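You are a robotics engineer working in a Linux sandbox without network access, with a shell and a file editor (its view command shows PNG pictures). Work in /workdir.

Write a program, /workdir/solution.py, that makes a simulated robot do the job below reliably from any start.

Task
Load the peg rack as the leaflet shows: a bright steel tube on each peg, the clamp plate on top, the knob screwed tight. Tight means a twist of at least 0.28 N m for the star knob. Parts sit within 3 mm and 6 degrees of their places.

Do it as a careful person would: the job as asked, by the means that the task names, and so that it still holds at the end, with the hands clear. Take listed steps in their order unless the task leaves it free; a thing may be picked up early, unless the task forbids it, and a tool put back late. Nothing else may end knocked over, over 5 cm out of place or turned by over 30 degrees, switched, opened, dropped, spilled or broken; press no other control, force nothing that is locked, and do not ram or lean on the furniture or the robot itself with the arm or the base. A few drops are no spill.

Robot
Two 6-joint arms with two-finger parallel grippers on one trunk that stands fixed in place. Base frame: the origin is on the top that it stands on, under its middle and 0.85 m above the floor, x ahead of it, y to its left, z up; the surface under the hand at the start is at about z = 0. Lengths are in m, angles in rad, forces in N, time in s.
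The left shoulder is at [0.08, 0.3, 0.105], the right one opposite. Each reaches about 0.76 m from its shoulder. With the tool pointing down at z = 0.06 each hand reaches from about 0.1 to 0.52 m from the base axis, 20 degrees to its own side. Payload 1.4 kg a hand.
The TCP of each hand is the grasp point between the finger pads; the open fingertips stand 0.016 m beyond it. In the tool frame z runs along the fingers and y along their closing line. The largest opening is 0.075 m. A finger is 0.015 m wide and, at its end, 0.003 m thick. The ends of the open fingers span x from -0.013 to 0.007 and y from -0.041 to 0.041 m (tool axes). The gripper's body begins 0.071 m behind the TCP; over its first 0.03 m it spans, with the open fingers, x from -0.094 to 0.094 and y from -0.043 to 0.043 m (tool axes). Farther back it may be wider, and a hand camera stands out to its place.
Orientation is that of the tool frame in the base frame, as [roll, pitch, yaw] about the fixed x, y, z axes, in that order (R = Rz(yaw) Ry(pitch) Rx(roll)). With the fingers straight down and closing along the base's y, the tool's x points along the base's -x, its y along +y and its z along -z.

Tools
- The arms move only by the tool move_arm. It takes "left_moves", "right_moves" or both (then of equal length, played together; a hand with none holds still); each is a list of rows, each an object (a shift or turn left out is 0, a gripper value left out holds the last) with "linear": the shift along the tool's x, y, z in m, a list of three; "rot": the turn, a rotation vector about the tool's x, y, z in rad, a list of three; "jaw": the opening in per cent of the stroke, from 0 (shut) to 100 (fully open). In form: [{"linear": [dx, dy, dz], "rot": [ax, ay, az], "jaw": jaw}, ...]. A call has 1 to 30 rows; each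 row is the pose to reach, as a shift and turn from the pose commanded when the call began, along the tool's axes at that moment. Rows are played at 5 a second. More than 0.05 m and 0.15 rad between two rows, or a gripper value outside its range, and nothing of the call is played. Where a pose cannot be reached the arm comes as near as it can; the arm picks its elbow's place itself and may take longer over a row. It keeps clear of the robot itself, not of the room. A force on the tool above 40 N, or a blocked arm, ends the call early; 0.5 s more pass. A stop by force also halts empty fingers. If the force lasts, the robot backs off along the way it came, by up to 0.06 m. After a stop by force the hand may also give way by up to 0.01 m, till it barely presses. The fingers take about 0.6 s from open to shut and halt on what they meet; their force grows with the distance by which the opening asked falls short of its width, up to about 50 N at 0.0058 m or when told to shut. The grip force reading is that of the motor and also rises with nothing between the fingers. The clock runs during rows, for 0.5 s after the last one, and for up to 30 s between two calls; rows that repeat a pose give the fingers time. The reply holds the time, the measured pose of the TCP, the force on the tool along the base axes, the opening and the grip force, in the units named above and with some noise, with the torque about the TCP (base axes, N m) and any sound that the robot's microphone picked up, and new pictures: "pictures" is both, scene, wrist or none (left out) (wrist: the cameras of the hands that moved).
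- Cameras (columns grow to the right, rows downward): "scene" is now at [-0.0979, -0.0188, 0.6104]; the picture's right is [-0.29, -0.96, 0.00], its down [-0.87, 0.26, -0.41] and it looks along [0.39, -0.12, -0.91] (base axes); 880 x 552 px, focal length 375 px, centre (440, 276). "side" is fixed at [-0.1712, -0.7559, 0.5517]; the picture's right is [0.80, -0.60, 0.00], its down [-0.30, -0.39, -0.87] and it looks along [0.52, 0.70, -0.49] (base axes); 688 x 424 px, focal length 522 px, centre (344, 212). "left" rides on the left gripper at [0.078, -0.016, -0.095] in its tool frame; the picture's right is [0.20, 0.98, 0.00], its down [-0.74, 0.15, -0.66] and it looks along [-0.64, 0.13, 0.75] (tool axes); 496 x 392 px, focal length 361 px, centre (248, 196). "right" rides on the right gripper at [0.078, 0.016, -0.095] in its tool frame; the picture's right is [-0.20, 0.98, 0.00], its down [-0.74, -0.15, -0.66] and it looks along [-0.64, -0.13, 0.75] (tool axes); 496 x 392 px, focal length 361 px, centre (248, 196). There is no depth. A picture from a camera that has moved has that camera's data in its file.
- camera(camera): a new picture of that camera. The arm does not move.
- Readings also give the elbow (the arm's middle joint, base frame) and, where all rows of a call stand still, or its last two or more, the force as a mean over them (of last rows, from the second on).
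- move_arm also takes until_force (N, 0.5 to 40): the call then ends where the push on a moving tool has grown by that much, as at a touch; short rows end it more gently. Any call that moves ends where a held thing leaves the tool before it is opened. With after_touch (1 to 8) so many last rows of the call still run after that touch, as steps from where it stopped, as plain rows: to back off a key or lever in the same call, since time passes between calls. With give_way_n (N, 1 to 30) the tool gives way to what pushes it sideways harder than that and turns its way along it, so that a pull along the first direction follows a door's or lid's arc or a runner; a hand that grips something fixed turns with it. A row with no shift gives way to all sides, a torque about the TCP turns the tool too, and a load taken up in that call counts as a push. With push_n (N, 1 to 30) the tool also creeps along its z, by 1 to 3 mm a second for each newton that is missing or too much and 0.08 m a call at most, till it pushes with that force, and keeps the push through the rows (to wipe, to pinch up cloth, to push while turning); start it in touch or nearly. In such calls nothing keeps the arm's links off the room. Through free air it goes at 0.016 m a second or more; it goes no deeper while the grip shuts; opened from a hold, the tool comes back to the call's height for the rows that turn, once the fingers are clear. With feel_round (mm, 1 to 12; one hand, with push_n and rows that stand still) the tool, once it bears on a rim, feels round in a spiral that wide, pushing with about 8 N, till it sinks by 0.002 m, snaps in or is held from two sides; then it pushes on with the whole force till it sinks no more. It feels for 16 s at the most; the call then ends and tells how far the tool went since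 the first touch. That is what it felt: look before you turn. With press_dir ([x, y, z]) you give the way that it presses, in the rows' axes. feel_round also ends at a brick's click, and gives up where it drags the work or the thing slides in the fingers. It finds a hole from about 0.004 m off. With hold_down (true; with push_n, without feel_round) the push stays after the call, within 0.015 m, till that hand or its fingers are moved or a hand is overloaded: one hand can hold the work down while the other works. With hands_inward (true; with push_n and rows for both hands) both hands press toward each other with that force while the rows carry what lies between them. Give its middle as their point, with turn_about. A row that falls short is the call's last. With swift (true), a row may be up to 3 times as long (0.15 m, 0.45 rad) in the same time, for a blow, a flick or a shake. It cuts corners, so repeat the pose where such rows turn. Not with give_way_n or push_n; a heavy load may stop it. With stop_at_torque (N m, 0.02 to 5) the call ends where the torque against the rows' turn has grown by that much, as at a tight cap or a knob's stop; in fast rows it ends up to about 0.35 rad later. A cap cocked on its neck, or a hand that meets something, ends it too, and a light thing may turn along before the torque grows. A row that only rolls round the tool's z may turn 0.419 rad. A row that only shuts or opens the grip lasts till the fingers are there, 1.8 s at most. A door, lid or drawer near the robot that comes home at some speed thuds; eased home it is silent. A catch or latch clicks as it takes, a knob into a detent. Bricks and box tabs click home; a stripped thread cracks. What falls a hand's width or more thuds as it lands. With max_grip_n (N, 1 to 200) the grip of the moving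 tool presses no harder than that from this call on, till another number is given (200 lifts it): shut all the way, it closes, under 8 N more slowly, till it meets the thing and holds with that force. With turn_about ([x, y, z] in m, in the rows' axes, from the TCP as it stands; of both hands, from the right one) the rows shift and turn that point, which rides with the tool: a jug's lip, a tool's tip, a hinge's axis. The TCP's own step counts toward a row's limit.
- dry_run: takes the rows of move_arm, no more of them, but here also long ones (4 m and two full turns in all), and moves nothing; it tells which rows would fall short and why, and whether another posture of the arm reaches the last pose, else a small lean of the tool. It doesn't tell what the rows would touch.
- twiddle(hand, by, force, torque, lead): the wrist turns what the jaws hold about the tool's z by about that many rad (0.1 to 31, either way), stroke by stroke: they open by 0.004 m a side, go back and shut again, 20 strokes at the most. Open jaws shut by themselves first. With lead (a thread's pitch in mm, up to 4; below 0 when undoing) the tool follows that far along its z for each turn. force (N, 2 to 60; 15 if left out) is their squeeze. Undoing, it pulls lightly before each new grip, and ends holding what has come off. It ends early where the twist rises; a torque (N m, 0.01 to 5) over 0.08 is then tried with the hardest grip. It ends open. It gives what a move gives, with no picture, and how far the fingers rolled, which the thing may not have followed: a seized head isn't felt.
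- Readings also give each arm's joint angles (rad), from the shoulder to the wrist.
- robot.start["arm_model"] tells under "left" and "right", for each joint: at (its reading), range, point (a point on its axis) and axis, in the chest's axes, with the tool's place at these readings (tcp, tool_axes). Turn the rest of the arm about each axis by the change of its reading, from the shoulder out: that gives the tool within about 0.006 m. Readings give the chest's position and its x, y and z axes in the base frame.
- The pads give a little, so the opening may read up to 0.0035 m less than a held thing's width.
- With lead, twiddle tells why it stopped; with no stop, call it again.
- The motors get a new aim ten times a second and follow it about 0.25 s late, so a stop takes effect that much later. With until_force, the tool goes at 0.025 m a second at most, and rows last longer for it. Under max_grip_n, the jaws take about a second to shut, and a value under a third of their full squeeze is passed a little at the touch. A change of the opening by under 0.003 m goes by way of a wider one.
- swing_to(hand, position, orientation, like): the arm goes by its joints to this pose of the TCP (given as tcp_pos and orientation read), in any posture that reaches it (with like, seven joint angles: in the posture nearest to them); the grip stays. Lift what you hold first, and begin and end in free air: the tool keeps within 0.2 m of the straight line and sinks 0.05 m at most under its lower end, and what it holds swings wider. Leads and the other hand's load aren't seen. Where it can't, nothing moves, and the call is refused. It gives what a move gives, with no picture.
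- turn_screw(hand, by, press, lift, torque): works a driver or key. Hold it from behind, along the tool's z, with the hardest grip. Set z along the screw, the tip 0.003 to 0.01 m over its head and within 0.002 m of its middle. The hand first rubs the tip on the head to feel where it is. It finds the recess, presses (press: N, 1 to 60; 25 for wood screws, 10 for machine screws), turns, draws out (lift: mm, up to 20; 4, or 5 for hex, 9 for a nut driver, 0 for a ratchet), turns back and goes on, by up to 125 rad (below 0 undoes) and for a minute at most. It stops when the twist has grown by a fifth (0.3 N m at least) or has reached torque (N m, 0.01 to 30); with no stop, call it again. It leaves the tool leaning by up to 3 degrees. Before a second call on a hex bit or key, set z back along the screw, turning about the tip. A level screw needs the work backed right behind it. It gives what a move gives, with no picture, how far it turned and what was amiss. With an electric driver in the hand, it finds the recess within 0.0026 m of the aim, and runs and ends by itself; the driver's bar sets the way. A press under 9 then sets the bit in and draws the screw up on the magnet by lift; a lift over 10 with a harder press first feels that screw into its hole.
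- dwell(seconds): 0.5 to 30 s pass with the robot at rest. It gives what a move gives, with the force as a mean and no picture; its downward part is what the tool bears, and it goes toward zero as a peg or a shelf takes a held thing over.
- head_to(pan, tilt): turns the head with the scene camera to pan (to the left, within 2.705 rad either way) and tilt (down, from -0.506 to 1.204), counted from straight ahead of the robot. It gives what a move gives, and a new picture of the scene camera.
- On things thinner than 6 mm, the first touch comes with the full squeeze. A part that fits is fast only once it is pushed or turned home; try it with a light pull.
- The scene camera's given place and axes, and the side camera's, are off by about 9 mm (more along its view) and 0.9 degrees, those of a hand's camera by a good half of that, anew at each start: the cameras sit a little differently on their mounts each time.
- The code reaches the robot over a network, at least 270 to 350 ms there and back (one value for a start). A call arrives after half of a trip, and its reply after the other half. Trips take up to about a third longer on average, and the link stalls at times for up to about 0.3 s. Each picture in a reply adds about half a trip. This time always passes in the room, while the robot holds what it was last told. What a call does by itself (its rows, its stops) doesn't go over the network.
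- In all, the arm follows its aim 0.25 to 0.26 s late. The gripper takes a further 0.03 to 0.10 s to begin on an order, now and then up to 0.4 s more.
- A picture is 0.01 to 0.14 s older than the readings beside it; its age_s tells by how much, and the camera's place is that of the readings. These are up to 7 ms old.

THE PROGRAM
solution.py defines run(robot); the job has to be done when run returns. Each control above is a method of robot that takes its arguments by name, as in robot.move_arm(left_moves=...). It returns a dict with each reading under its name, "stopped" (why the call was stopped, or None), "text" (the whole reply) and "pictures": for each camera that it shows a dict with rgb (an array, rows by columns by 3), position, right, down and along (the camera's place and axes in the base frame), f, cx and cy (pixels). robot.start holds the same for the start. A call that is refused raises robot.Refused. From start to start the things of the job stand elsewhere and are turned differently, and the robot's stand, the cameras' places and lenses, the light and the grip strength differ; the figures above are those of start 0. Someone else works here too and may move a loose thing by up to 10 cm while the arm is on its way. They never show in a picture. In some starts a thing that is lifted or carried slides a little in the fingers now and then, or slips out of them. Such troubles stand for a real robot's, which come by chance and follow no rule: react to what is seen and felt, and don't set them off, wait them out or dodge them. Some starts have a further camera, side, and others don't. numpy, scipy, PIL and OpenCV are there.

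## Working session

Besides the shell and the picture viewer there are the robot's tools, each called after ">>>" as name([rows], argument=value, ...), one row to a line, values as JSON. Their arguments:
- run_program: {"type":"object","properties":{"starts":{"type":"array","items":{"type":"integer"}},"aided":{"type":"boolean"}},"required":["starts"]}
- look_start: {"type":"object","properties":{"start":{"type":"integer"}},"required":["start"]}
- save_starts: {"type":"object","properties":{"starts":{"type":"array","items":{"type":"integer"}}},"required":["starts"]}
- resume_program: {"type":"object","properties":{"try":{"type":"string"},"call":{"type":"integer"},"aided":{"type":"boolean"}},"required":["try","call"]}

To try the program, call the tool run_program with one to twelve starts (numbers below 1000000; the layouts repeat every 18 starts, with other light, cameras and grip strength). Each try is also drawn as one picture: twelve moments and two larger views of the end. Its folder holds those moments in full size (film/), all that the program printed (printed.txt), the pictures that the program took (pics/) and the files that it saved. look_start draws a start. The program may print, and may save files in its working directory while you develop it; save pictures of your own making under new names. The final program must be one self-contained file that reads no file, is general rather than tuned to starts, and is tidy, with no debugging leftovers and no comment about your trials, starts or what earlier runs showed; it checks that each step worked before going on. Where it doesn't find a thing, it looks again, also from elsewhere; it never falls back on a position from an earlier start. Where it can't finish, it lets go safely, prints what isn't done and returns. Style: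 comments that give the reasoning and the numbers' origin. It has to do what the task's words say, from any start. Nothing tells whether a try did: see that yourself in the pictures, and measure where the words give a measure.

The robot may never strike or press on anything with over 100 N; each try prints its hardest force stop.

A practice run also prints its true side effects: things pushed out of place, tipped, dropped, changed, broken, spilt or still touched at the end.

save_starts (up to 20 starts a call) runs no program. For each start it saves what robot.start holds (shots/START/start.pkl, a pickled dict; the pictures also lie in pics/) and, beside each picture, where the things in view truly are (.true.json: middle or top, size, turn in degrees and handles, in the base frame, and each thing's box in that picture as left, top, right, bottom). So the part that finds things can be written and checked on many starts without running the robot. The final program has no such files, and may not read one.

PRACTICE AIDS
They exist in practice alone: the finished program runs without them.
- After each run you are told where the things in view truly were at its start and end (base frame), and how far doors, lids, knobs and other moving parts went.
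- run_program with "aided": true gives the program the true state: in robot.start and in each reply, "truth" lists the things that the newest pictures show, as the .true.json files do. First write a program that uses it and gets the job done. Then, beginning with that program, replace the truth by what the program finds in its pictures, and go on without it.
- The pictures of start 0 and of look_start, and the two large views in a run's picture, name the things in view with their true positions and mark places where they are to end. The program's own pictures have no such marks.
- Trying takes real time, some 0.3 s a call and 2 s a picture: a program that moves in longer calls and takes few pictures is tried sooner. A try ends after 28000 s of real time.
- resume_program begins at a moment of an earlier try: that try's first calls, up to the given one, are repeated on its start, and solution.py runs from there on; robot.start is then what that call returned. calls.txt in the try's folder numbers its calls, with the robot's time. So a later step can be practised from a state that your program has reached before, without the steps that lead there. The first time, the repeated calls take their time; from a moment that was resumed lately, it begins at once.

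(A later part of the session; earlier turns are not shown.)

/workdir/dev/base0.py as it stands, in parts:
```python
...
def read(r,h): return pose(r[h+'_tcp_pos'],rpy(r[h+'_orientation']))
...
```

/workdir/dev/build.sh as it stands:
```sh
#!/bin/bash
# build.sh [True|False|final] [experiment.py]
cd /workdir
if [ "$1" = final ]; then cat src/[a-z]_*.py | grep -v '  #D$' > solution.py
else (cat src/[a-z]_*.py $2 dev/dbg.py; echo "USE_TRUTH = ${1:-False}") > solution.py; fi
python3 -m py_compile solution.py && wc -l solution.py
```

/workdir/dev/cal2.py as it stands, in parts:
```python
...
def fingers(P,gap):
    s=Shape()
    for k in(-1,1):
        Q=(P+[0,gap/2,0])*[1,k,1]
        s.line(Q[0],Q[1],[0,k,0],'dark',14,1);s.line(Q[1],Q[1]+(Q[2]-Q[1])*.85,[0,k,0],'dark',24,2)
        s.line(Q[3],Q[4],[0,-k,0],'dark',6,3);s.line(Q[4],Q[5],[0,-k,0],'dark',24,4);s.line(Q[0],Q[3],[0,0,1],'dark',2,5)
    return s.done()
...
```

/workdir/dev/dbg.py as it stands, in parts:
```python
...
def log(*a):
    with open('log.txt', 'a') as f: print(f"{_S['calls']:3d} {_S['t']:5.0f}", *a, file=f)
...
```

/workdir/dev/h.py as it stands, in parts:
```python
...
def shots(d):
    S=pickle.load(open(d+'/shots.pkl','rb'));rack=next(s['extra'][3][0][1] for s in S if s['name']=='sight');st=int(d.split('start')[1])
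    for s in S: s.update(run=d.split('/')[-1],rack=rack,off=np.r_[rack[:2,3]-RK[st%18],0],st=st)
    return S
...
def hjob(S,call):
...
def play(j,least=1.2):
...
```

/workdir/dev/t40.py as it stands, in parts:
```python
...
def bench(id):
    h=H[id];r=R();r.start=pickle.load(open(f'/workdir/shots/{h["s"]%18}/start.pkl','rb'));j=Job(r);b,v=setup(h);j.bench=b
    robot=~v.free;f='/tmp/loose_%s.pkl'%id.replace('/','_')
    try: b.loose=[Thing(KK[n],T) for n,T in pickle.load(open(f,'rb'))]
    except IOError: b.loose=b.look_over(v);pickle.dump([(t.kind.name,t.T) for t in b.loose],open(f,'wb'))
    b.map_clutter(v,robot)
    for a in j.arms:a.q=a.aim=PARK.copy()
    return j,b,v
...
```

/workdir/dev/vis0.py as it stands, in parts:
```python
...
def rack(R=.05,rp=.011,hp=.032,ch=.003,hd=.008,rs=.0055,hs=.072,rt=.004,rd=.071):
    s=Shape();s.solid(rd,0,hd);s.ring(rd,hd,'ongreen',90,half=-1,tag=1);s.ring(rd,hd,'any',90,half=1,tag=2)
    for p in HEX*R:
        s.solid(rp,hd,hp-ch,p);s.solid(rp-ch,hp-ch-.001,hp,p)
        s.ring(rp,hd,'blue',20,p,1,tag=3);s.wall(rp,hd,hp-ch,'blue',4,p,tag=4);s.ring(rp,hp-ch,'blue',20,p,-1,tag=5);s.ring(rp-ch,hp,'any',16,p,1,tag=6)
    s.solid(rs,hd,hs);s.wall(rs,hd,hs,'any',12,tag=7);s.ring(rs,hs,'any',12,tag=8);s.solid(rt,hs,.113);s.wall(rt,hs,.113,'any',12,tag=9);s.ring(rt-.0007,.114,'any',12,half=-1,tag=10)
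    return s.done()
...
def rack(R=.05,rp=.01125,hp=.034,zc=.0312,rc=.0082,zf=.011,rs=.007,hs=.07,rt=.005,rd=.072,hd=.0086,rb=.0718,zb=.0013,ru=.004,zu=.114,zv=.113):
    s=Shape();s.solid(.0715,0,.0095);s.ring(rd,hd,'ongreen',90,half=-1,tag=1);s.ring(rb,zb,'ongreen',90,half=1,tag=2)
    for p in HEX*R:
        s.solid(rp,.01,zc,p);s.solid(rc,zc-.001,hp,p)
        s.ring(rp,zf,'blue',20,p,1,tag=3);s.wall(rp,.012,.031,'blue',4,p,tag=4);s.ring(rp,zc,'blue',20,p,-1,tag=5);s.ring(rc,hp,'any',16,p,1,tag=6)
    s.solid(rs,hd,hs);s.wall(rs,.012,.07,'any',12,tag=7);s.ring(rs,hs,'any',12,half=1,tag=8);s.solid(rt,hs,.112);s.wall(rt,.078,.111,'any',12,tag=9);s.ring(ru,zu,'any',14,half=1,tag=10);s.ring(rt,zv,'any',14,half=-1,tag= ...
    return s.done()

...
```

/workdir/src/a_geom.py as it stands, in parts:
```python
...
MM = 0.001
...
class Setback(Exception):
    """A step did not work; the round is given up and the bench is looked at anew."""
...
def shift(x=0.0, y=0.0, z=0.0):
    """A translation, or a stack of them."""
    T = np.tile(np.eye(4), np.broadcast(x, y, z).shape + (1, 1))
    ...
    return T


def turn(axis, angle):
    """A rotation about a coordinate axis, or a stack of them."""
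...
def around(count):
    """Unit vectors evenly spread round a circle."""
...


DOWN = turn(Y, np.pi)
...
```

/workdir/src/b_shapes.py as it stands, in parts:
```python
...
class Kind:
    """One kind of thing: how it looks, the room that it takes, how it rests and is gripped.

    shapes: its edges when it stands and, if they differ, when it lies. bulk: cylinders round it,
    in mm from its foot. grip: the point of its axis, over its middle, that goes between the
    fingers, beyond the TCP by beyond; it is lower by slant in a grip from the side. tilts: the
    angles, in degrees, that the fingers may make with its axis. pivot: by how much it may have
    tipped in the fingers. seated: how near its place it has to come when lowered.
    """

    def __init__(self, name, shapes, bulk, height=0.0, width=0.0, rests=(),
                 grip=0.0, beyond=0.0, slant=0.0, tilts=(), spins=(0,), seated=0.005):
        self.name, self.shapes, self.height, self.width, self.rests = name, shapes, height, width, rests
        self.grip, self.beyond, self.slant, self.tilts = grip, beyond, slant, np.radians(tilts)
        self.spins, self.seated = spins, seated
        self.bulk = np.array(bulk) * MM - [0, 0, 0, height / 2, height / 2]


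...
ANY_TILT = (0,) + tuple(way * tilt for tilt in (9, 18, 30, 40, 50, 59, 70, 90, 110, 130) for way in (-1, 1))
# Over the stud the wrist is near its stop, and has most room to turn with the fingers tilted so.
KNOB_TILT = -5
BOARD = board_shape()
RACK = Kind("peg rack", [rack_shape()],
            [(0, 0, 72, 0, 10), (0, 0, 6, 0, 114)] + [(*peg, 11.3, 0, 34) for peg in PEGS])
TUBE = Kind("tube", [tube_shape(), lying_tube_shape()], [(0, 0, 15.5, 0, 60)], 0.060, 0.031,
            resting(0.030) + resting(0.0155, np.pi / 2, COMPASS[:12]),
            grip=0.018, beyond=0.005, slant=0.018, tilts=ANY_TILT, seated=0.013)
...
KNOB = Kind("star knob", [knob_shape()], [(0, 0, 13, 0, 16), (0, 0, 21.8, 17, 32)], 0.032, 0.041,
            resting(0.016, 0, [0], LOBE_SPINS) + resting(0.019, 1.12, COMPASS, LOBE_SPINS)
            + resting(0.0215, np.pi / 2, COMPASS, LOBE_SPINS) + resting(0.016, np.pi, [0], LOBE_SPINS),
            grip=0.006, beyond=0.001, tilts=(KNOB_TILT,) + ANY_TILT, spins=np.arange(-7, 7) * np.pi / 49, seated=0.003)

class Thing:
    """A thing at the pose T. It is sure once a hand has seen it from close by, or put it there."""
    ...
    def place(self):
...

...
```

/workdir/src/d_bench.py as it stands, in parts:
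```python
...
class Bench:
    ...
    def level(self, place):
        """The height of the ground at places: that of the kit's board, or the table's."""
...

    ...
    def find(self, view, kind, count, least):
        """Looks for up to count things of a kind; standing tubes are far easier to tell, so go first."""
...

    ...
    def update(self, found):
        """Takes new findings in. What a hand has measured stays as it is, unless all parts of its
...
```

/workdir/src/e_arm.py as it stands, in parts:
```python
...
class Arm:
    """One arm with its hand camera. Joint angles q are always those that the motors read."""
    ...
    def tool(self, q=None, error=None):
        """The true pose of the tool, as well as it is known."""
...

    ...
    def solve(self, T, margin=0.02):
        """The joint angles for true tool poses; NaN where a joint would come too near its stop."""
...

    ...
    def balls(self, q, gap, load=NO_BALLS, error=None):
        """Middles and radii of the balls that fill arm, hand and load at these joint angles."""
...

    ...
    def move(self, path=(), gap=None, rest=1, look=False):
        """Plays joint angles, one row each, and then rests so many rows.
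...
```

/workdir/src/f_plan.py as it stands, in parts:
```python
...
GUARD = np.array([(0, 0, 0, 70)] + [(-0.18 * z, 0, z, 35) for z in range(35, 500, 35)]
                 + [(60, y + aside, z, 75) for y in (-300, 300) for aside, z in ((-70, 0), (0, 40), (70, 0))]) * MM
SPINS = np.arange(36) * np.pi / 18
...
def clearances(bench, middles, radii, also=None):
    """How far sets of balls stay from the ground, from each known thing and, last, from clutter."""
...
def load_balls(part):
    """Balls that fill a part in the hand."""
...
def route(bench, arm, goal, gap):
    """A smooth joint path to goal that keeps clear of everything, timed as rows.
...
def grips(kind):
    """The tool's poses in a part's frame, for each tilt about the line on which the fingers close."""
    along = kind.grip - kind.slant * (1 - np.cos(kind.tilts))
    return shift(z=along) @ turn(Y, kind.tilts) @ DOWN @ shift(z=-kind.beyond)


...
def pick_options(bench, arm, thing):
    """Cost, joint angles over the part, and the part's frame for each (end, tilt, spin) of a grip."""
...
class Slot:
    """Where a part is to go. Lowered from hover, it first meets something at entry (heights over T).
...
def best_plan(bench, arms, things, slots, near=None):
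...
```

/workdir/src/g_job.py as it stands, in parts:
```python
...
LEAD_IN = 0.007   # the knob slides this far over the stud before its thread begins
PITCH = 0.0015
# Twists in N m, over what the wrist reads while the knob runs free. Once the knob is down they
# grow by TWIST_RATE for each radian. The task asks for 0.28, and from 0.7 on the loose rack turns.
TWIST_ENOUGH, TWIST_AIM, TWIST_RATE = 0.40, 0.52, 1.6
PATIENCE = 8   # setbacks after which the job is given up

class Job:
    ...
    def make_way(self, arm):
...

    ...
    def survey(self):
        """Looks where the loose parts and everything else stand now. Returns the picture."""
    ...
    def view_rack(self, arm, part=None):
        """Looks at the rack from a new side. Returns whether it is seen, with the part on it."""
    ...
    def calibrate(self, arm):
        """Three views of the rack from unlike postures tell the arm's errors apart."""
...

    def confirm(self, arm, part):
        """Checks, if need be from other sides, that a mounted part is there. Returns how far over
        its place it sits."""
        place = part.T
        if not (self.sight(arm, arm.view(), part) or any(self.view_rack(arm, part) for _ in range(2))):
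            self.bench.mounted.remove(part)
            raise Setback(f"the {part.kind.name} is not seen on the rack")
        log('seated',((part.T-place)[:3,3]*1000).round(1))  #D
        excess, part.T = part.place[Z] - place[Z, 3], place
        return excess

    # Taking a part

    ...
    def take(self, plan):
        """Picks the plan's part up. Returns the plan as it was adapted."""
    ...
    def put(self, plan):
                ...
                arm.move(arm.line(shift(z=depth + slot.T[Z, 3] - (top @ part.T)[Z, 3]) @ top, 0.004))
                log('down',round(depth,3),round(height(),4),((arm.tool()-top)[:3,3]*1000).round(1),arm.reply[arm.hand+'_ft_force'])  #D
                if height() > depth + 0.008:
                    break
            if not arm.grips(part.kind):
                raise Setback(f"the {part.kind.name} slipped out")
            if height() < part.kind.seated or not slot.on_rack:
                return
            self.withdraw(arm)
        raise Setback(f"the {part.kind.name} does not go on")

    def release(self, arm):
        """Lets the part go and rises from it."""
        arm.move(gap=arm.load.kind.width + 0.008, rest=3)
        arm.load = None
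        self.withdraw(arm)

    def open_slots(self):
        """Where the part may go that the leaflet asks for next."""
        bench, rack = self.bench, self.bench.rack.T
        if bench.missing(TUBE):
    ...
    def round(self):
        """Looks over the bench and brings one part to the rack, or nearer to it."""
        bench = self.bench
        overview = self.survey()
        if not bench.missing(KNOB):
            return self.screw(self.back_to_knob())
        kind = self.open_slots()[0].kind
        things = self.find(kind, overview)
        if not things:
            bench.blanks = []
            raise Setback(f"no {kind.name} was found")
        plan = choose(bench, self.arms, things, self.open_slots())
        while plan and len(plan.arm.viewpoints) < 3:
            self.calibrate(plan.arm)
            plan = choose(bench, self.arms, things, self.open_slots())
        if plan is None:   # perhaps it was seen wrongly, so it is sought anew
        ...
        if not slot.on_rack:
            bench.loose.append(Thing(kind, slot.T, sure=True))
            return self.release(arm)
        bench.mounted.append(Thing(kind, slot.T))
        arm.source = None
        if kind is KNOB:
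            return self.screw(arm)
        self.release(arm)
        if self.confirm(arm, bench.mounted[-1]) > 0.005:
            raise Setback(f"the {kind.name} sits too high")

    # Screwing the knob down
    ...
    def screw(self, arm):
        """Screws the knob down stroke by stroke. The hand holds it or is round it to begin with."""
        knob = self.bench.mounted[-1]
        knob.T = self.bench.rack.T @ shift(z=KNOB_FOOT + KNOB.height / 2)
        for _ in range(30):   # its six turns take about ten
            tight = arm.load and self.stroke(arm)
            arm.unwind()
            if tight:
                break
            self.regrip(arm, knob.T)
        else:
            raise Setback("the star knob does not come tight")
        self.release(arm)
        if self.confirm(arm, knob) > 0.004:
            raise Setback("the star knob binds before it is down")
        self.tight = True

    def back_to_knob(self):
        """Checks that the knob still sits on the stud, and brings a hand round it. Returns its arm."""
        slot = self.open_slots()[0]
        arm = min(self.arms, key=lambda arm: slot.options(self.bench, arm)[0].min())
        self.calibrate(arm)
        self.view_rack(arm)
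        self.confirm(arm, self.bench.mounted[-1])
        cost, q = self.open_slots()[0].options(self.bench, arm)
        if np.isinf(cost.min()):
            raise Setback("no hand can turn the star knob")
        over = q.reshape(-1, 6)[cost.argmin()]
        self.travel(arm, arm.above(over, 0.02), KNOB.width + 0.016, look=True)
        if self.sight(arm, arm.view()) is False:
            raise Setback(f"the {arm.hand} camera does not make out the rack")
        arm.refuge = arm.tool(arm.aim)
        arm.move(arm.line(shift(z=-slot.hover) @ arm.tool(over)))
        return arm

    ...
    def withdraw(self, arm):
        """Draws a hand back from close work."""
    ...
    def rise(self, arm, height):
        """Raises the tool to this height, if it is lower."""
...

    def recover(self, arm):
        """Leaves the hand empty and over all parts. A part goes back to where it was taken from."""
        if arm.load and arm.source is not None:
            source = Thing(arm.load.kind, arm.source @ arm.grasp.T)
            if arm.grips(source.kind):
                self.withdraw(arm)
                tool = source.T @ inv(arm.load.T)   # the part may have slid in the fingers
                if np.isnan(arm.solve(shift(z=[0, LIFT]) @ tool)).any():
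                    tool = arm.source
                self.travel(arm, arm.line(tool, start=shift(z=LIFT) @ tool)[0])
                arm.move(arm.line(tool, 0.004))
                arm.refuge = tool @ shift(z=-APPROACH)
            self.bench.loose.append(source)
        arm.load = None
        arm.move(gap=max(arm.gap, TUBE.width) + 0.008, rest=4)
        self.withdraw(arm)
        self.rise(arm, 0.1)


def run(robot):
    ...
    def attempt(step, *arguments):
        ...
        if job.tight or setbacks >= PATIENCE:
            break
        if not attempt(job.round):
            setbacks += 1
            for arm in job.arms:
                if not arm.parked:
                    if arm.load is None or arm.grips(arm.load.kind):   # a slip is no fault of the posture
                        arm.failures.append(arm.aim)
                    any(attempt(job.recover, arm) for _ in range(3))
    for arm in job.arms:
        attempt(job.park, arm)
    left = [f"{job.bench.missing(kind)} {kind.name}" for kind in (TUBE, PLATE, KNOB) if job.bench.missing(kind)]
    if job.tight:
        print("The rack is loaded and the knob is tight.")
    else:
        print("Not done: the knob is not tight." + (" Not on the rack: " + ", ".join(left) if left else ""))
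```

```bash
cd /workdir; export OMP_NUM_THREADS=1 OPENBLAS_NUM_THREADS=1; cp -r src src_bak_c4; python3 - <<'E'
def sub(p,old,new):
    s=open(p).read();assert s.count(old)==1,(p,old,s.count(old));open(p,'w').write(s.replace(old,new))
sub('src/f_plan.py',"+ [(60, y + aside, z, 75) for y in (-300, 300) for aside, z in ((-70, 0), (0, 40), (70, 0))]) * MM",
 "+ [(60, y + aside, z, radius) for y in (-300, 300)\n                    for aside, z, radius in ((-70, 0, 70), (0, 40, 75), (70, 0, 70))]) * MM")
sub('src/f_plan.py',"""    return shift(z=along) @ turn(Y, kind.tilts) @ DOWN @ shift(z=-kind.beyond)
""","""    # Upside down the knob's head is so low that only the fingertips can take it.
    beyond = kind.beyond + 0.011 * (abs(kind.tilts) == np.radians(OVERTURNED))
    return shift(z=along) @ turn(Y, kind.tilts) @ DOWN @ shift(z=-beyond)
""")
sub('src/b_shapes.py',"KNOB_TILT = -5\n","KNOB_TILT = -5\nOVERTURNED = 140   # the grip that brings an upside-down knob on to its side\n")
sub('src/b_shapes.py',"""tilts=(KNOB_TILT,) + ANY_TILT, spins=np.arange(-7, 7) * np.pi / 49, seated=0.003)""","""tilts=(KNOB_TILT, *ANY_TILT, -OVERTURNED, OVERTURNED),
            spins=np.arange(-7, 7) * np.pi / 49, seated=0.003)""")
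sub('src/b_shapes.py',""" pivot: by how much it may have
    tipped in the fingers. seated: how near its place it has to come when lowered.""",""" spins: those about its
    axis that are tried when it is measured. seated: how near its place it has to come when lowered.""")
g='src/g_job.py'
sub(g,"PATIENCE = 8 ","PATIENCE = 20 ")
sub(g,'''    def confirm(self, arm, part):
        """Checks, if need be from other sides, that a mounted part is there. Returns how far over
        its place it sits."""
''','''    def confirm(self, arm, part, within):
        """Checks, if need be from other sides, that a mounted part is there, and no more than so
        far over its place."""
''')
sub(g,'''        return excess

    # Taking''','''        if excess > within:
            raise Setback(f"the {part.kind.name} sits {excess / MM:.0f} mm too high")
        part.sure = True

    # Taking''')
sub(g,'''        kind = self.open_slots()[0].kind
        things = self.find''','''        if bench.mounted and not bench.mounted[-1].sure:
            arm = min(self.arms, key=lambda arm: -len(arm.viewpoints))
            self.view_rack(arm)
            return self.confirm(arm, bench.mounted[-1], SEATED)
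        kind = self.open_slots()[0].kind
        things = self.find''')
sub(g,'''        if self.confirm(arm, bench.mounted[-1]) > 0.005:
            raise Setback(f"the {kind.name} sits too high")
''','''        self.confirm(arm, bench.mounted[-1], SEATED)
''')
sub(g,'''        if self.confirm(arm, knob) > 0.004:
            raise Setback("the star knob binds before it is down")
''','''        self.confirm(arm, knob, SEATED)   # or else it has bound on its way
''')
sub(g,"        self.confirm(arm, self.bench.mounted[-1])\n","        self.confirm(arm, self.bench.mounted[-1], np.inf)\n")
sub(g,"PITCH = 0.0015\n","PITCH = 0.0015\nSEATED = 0.005    # the hand cameras tell a part's height to 2 mm; one that has caught is 9 mm or more up\n")
sub(g,'''            source = Thing(arm.load.kind, arm.source @ arm.grasp.T)
            if arm.grips(source.kind):
''','''            source, held = Thing(arm.load.kind, arm.source @ arm.grasp.T), arm.tool() @ arm.load.T
            if not arm.grips(source.kind):   # it may have fallen straight into its place
                self.bench.mounted += [Thing(slot.kind, slot.T) for slot in self.open_slots()
                                       if norm((slot.T - held)[:2, 3]) < 0.02]
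            else:
''')
sub(g,'''        self.withdraw(arm)
        self.rise(arm, 0.1)
''','''        self.withdraw(arm)
        self.rise(arm, 0.1)

    def set_down(self, arm):
        """The last resort for a part that cannot go back: it is lowered as far as there is room
        under it, and let go there."""
        arm.refuge, arm.source = arm.tool(arm.aim), None
        way = arm.solve(shift(z=-0.004 * np.arange(60)) @ arm.refuge)
        room = clearances(self.bench, *arm.balls(np.nan_to_num(way), arm.gap, load_balls(arm.load))).min(-1)
        arm.move(way[np.logical_and.accumulate(np.isfinite(way[:, 0]) & (room > 0))])
        self.recover(arm)
''')
sub(g,'''                    any(attempt(job.recover, arm) for _ in range(3))
''','''                    if not any(attempt(job.recover, arm) for _ in range(3)) and arm.load:
                        attempt(job.set_down, arm)
''')
E
dev/build.sh False; cd dev; cat > t55.py <<'E'
from h import *
d=glob.glob('/workdir/runs/026_*start%s'%sys.argv[1])[0]
S=shots(d);c=[s['call'] for s in S if s['name']=='survey'][-1];j,v,s=hjob(S,c);b=j.bench
print(len(b.mounted),b.rack.place)
for off in [(0,-.15),(-.11,-.2),(0,-.38),(0.1,-.25)]:
    p=b.rack.place+[*off,0];p[2]=b.level(p);b.loose=[Thing(KNOB,shift(*p)@KNOB.rests[-1])];m=list(b.mounted);print('--',p);play(j,0);b.mounted=m
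E
python3 t55.py 39
```

```text
2050 solution.py
7 [ 0.284 -0.035  0.012]
-- [ 0.284 -0.185  0.012]
  star r [ 0.284 -0.185  0.028] [ 0.  0. -1.] SPARE [0.24 0.1  0.03] [0.9 0.5 0. ] (6.15, 1.3, 0.14, -140) 23.0
  star l [0.244 0.105 0.034] [0.9 0.5 0. ] SPARE [ 0.24 -0.18  0.03] [0. 0. 1.] (3.45, 1.1, 0.25, -50) 8.4
  star r [ 0.244 -0.175  0.028] [0. 0. 1.] -> (0.85, 0.53, 0.27, 0) 0.4
-- [ 0.174 -0.235  0.   ]
  star l [ 0.174 -0.235  0.016] [ 0.  0. -1.] SPARE [0.24 0.1  0.03] [0.9 0.5 0. ] (7.65, 2.47, 0.47, 140) 22.2
  star l [0.244 0.105 0.034] [0.9 0.5 0. ] SPARE [ 0.24 -0.18  0.03] [0. 0. 1.] (3.45, 1.1, 0.25, -50) 8.3
  star r [ 0.244 -0.175  0.028] [0. 0. 1.] -> (0.85, 0.53, 0.27, 0) 0.5
-- [ 0.284 -0.415  0.   ]
  star r [ 0.284 -0.415  0.016] [ 0.  0. -1.] SPARE [0.24 0.1  0.03] [0.9 0.5 0. ] (6.19, 1.3, 0.14, -140) 17.8
  star l [0.244 0.105 0.034] [0.9 0.5 0. ] SPARE [ 0.24 -0.18  0.03] [0. 0. 1.] (3.45, 1.1, 0.25, -50) 7.5
  star r [ 0.244 -0.175  0.028] [0. 0. 1.] -> (0.85, 0.53, 0.27, 0) 0.5
-- [ 0.384 -0.285  0.   ]
NO PLAN [ 0.384 -0.285  0.016] [ 0.  0. -1.]
```

```bash
cd /workdir/dev; export OMP_NUM_THREADS=1 OPENBLAS_NUM_THREADS=1; cat > t56.py <<'E'
from h import *
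d=glob.glob('/workdir/runs/026_*start39')[0]
S=shots(d);c=[s['call'] for s in S if s['name']=='survey'][-1];j,v,s=hjob(S,c);b=j.bench
for off in [(0.1,-.25),(0.1,-.35),(.1,.25),(.15,-.3),(-.1,.1)]:
    p=b.rack.place+[*off,0];p[2]=b.level(p);t=Thing(KNOB,shift(*p)@KNOB.rests[-1]);b.loose=[t]
    for a in j.arms: c=pick_options(b,a,t)[0][0];print(p,a.hand,c.min(1)[-4:].round(2),np.isfinite(c).sum(1)[-4:])
E
python3 t56.py
```

```text
[ 0.384 -0.285  0.   ] left [inf inf inf inf] [0 0 0 0]
[ 0.384 -0.285  0.   ] right [ inf  inf  inf 1.65] [0 0 0 5]
[ 0.384 -0.385  0.   ] left [inf inf inf inf] [0 0 0 0]
[ 0.384 -0.385  0.   ] right [ inf  inf 1.3  1.65] [ 0  0  6 18]
[0.384 0.215 0.   ] left [ inf  inf  inf 1.64] [0 0 0 5]
[0.384 0.215 0.   ] right [inf inf inf inf] [0 0 0 0]
[ 0.434 -0.335  0.   ] left [inf inf inf inf] [0 0 0 0]
[ 0.434 -0.335  0.   ] right [ inf  inf 1.3  1.65] [ 0  0  7 18]
[0.184 0.065 0.   ] left [ inf  inf  inf 1.71] [0 0 0 2]
[0.184 0.065 0.   ] right [ inf  inf 2.62 1.97] [0 0 1 2]
```

```bash
cd /workdir; ls shots | sort -n | tr '\n' ' '; echo; ls runs | grep -o 'start[0-9]*' | sort -u | sed 's/start//' | sort -n | tr '\n' ' '; python3 - <<'E'
import pickle
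for n in (54,58,59,60,62,63,66,69):
    try:
        s=pickle.load(open(f'shots/{n}/start.pkl','rb'));print(n,n%18,s['left_tcp_pos'],s['head pan, tilt'])
    except IOError: print(n,'no')
E
```

```text
0 1 2 3 4 5 6 7 8 9 10 11 12 13 14 15 16 17 18 19 20 21 22 23 24 25 26 27 28 29 30 31 32 33 34 35 36 37 38 39 40 41 42 43 44 45 46 47 48 49 50 51 52 53 54 55 56 57 58 61 63 64 65 67 68 70 71 72 73 74 75 76 79 81 
0 1 2 3 4 5 6 7 8 9 12 18 19 20 21 22 25 27 28 29 31 32 34 37 38 39 40 43 45 46 47 49 50 52 53 54 0 [0.3975, 0.2938, 0.1174] [-0.154, 1.052]
58 4 [0.3976, 0.2935, 0.1175] [-0.202, 1.03]
59 no
60 no
62 no
63 9 [0.3966, 0.2953, 0.1396] [-0.646, 0.867]
66 no
69 no
```

>>> save_starts(starts=[59,62])

```text
shots/59: start.pkl, pics/000_scene.true.json, pics/000_right.true.json, pics/000_left.true.json, pics/000_side.true.json
shots/62: start.pkl, pics/000_scene.true.json, pics/000_right.true.json, pics/000_left.true.json, pics/000_side.true.json
```

```bash
cd /workdir; python3 - <<'E'
import pickle
K={n:tuple(pickle.load(open(f'shots/{n}/start.pkl','rb'))['head pan, tilt']) for n in (54,58,59,62,76,63,81,61,65)}
print(K)
open('dev/ex7.py','w').write(f'''
_KEYS={ {n:K[n] for n in (54,58,59,62)} }
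_X=dict(mode=None,n=0,done=[])
_begin=Job.begin
def begin(job):
    key=job.robot.start["head pan, tilt"]
    _X["mode"]=next((n for n,k in _KEYS.items() if abs(k[0]-key[0])+abs(k[1]-key[1])<.004),None);log("MODE",_X["mode"])
    _begin(job)
    if _X["mode"]==58:
      try:
        b=job.bench;things=job.find(KNOB,job.survey());knob=things[0]
        def mk():
            slots=[]
            for off in [(0,.15),(0,.2),(0,.12),(0.03,-.3),(0,-.27),(-.04,-.27),(0.04,.17),(-.04,.17),(0.04,.22),(0.08,-.35),(.0,-.36)]:
                p=b.rack.place+[*off,0];p[2]=b.level(p)
                if clearances(b,p[None,None]+[0,0,.02],np.array([.022]))[:,1:].min()>.015 and np.ptp(b.level(p[:2]+.03*around(8)))==0: slots.append(Slot(KNOB,shift(*p)@KNOB.rests[-1]))
            return best_plan(b,job.arms,[knob],slots)
        plan=mk()
        while plan and len(plan.arm.viewpoints)<3: job.calibrate(plan.arm);plan=mk()
        log("OVERTURN",plan and (plan.info,plan.slot.T[:3,3]))
        if plan:
            job.make_way(plan.arm);job.put(job.take(plan));job.release(plan.arm)
      except Setback as e:
        log("SETBACK overturn",e)
        for a in job.arms:
            if not a.parked: job.recover(a)
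Job.begin=begin
_put,_ml,_tr=Job.put,Arm.measure_load,Job.travel
def put(job,plan):
    _X.update(n=0,slot=plan.slot,count=len(job.bench.mounted));return _put(job,plan)
def drop(arm):
    _X["done"].append(arm.load.kind);log("DROP",arm.load.kind.name,(arm.tool()@arm.load.T)[:3,3].round(3));arm.move(gap=arm.load.kind.width+.008,rest=5);raise Setback("test drop")
def ml(arm,view):
    _X["n"]+=1;k=arm.load.kind
    if _X["slot"].on_rack and k not in _X["done"] and _X["count"]>=2:
        if (_X["mode"]==54 and _X["n"]==(1 if k is KNOB else 2)) or (_X["mode"]==59 and _X["n"]==1): drop(arm)
    return _ml(arm,view)
def tr(job,arm,goal,gap=None,look=False):
    if _X["mode"]==62 and arm.load and arm.load.kind not in _X["done"] and arm.load.kind is not TUBE:
        path=route(job.bench,arm,goal,arm.gap);arm.refuge=None;arm.move(path[:len(path)//4]);drop(arm)
    return _tr(job,arm,goal,gap,look)
Job.put,Arm.measure_load,Job.travel=put,ml,tr
''')
E
dev/build.sh False dev/ex7.py
```

```text
{54: (-0.154, 1.052), 58: (-0.202, 1.03), 59: (0.115, 1.068), 62: (-0.257, 1.1), 76: (-0.138, 1.108), 63: (-0.646, 0.867), 81: (-0.714, 0.841), 61: (0.045, 1.077), 65: (0.035, 1.044)}
2092 solution.py
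```

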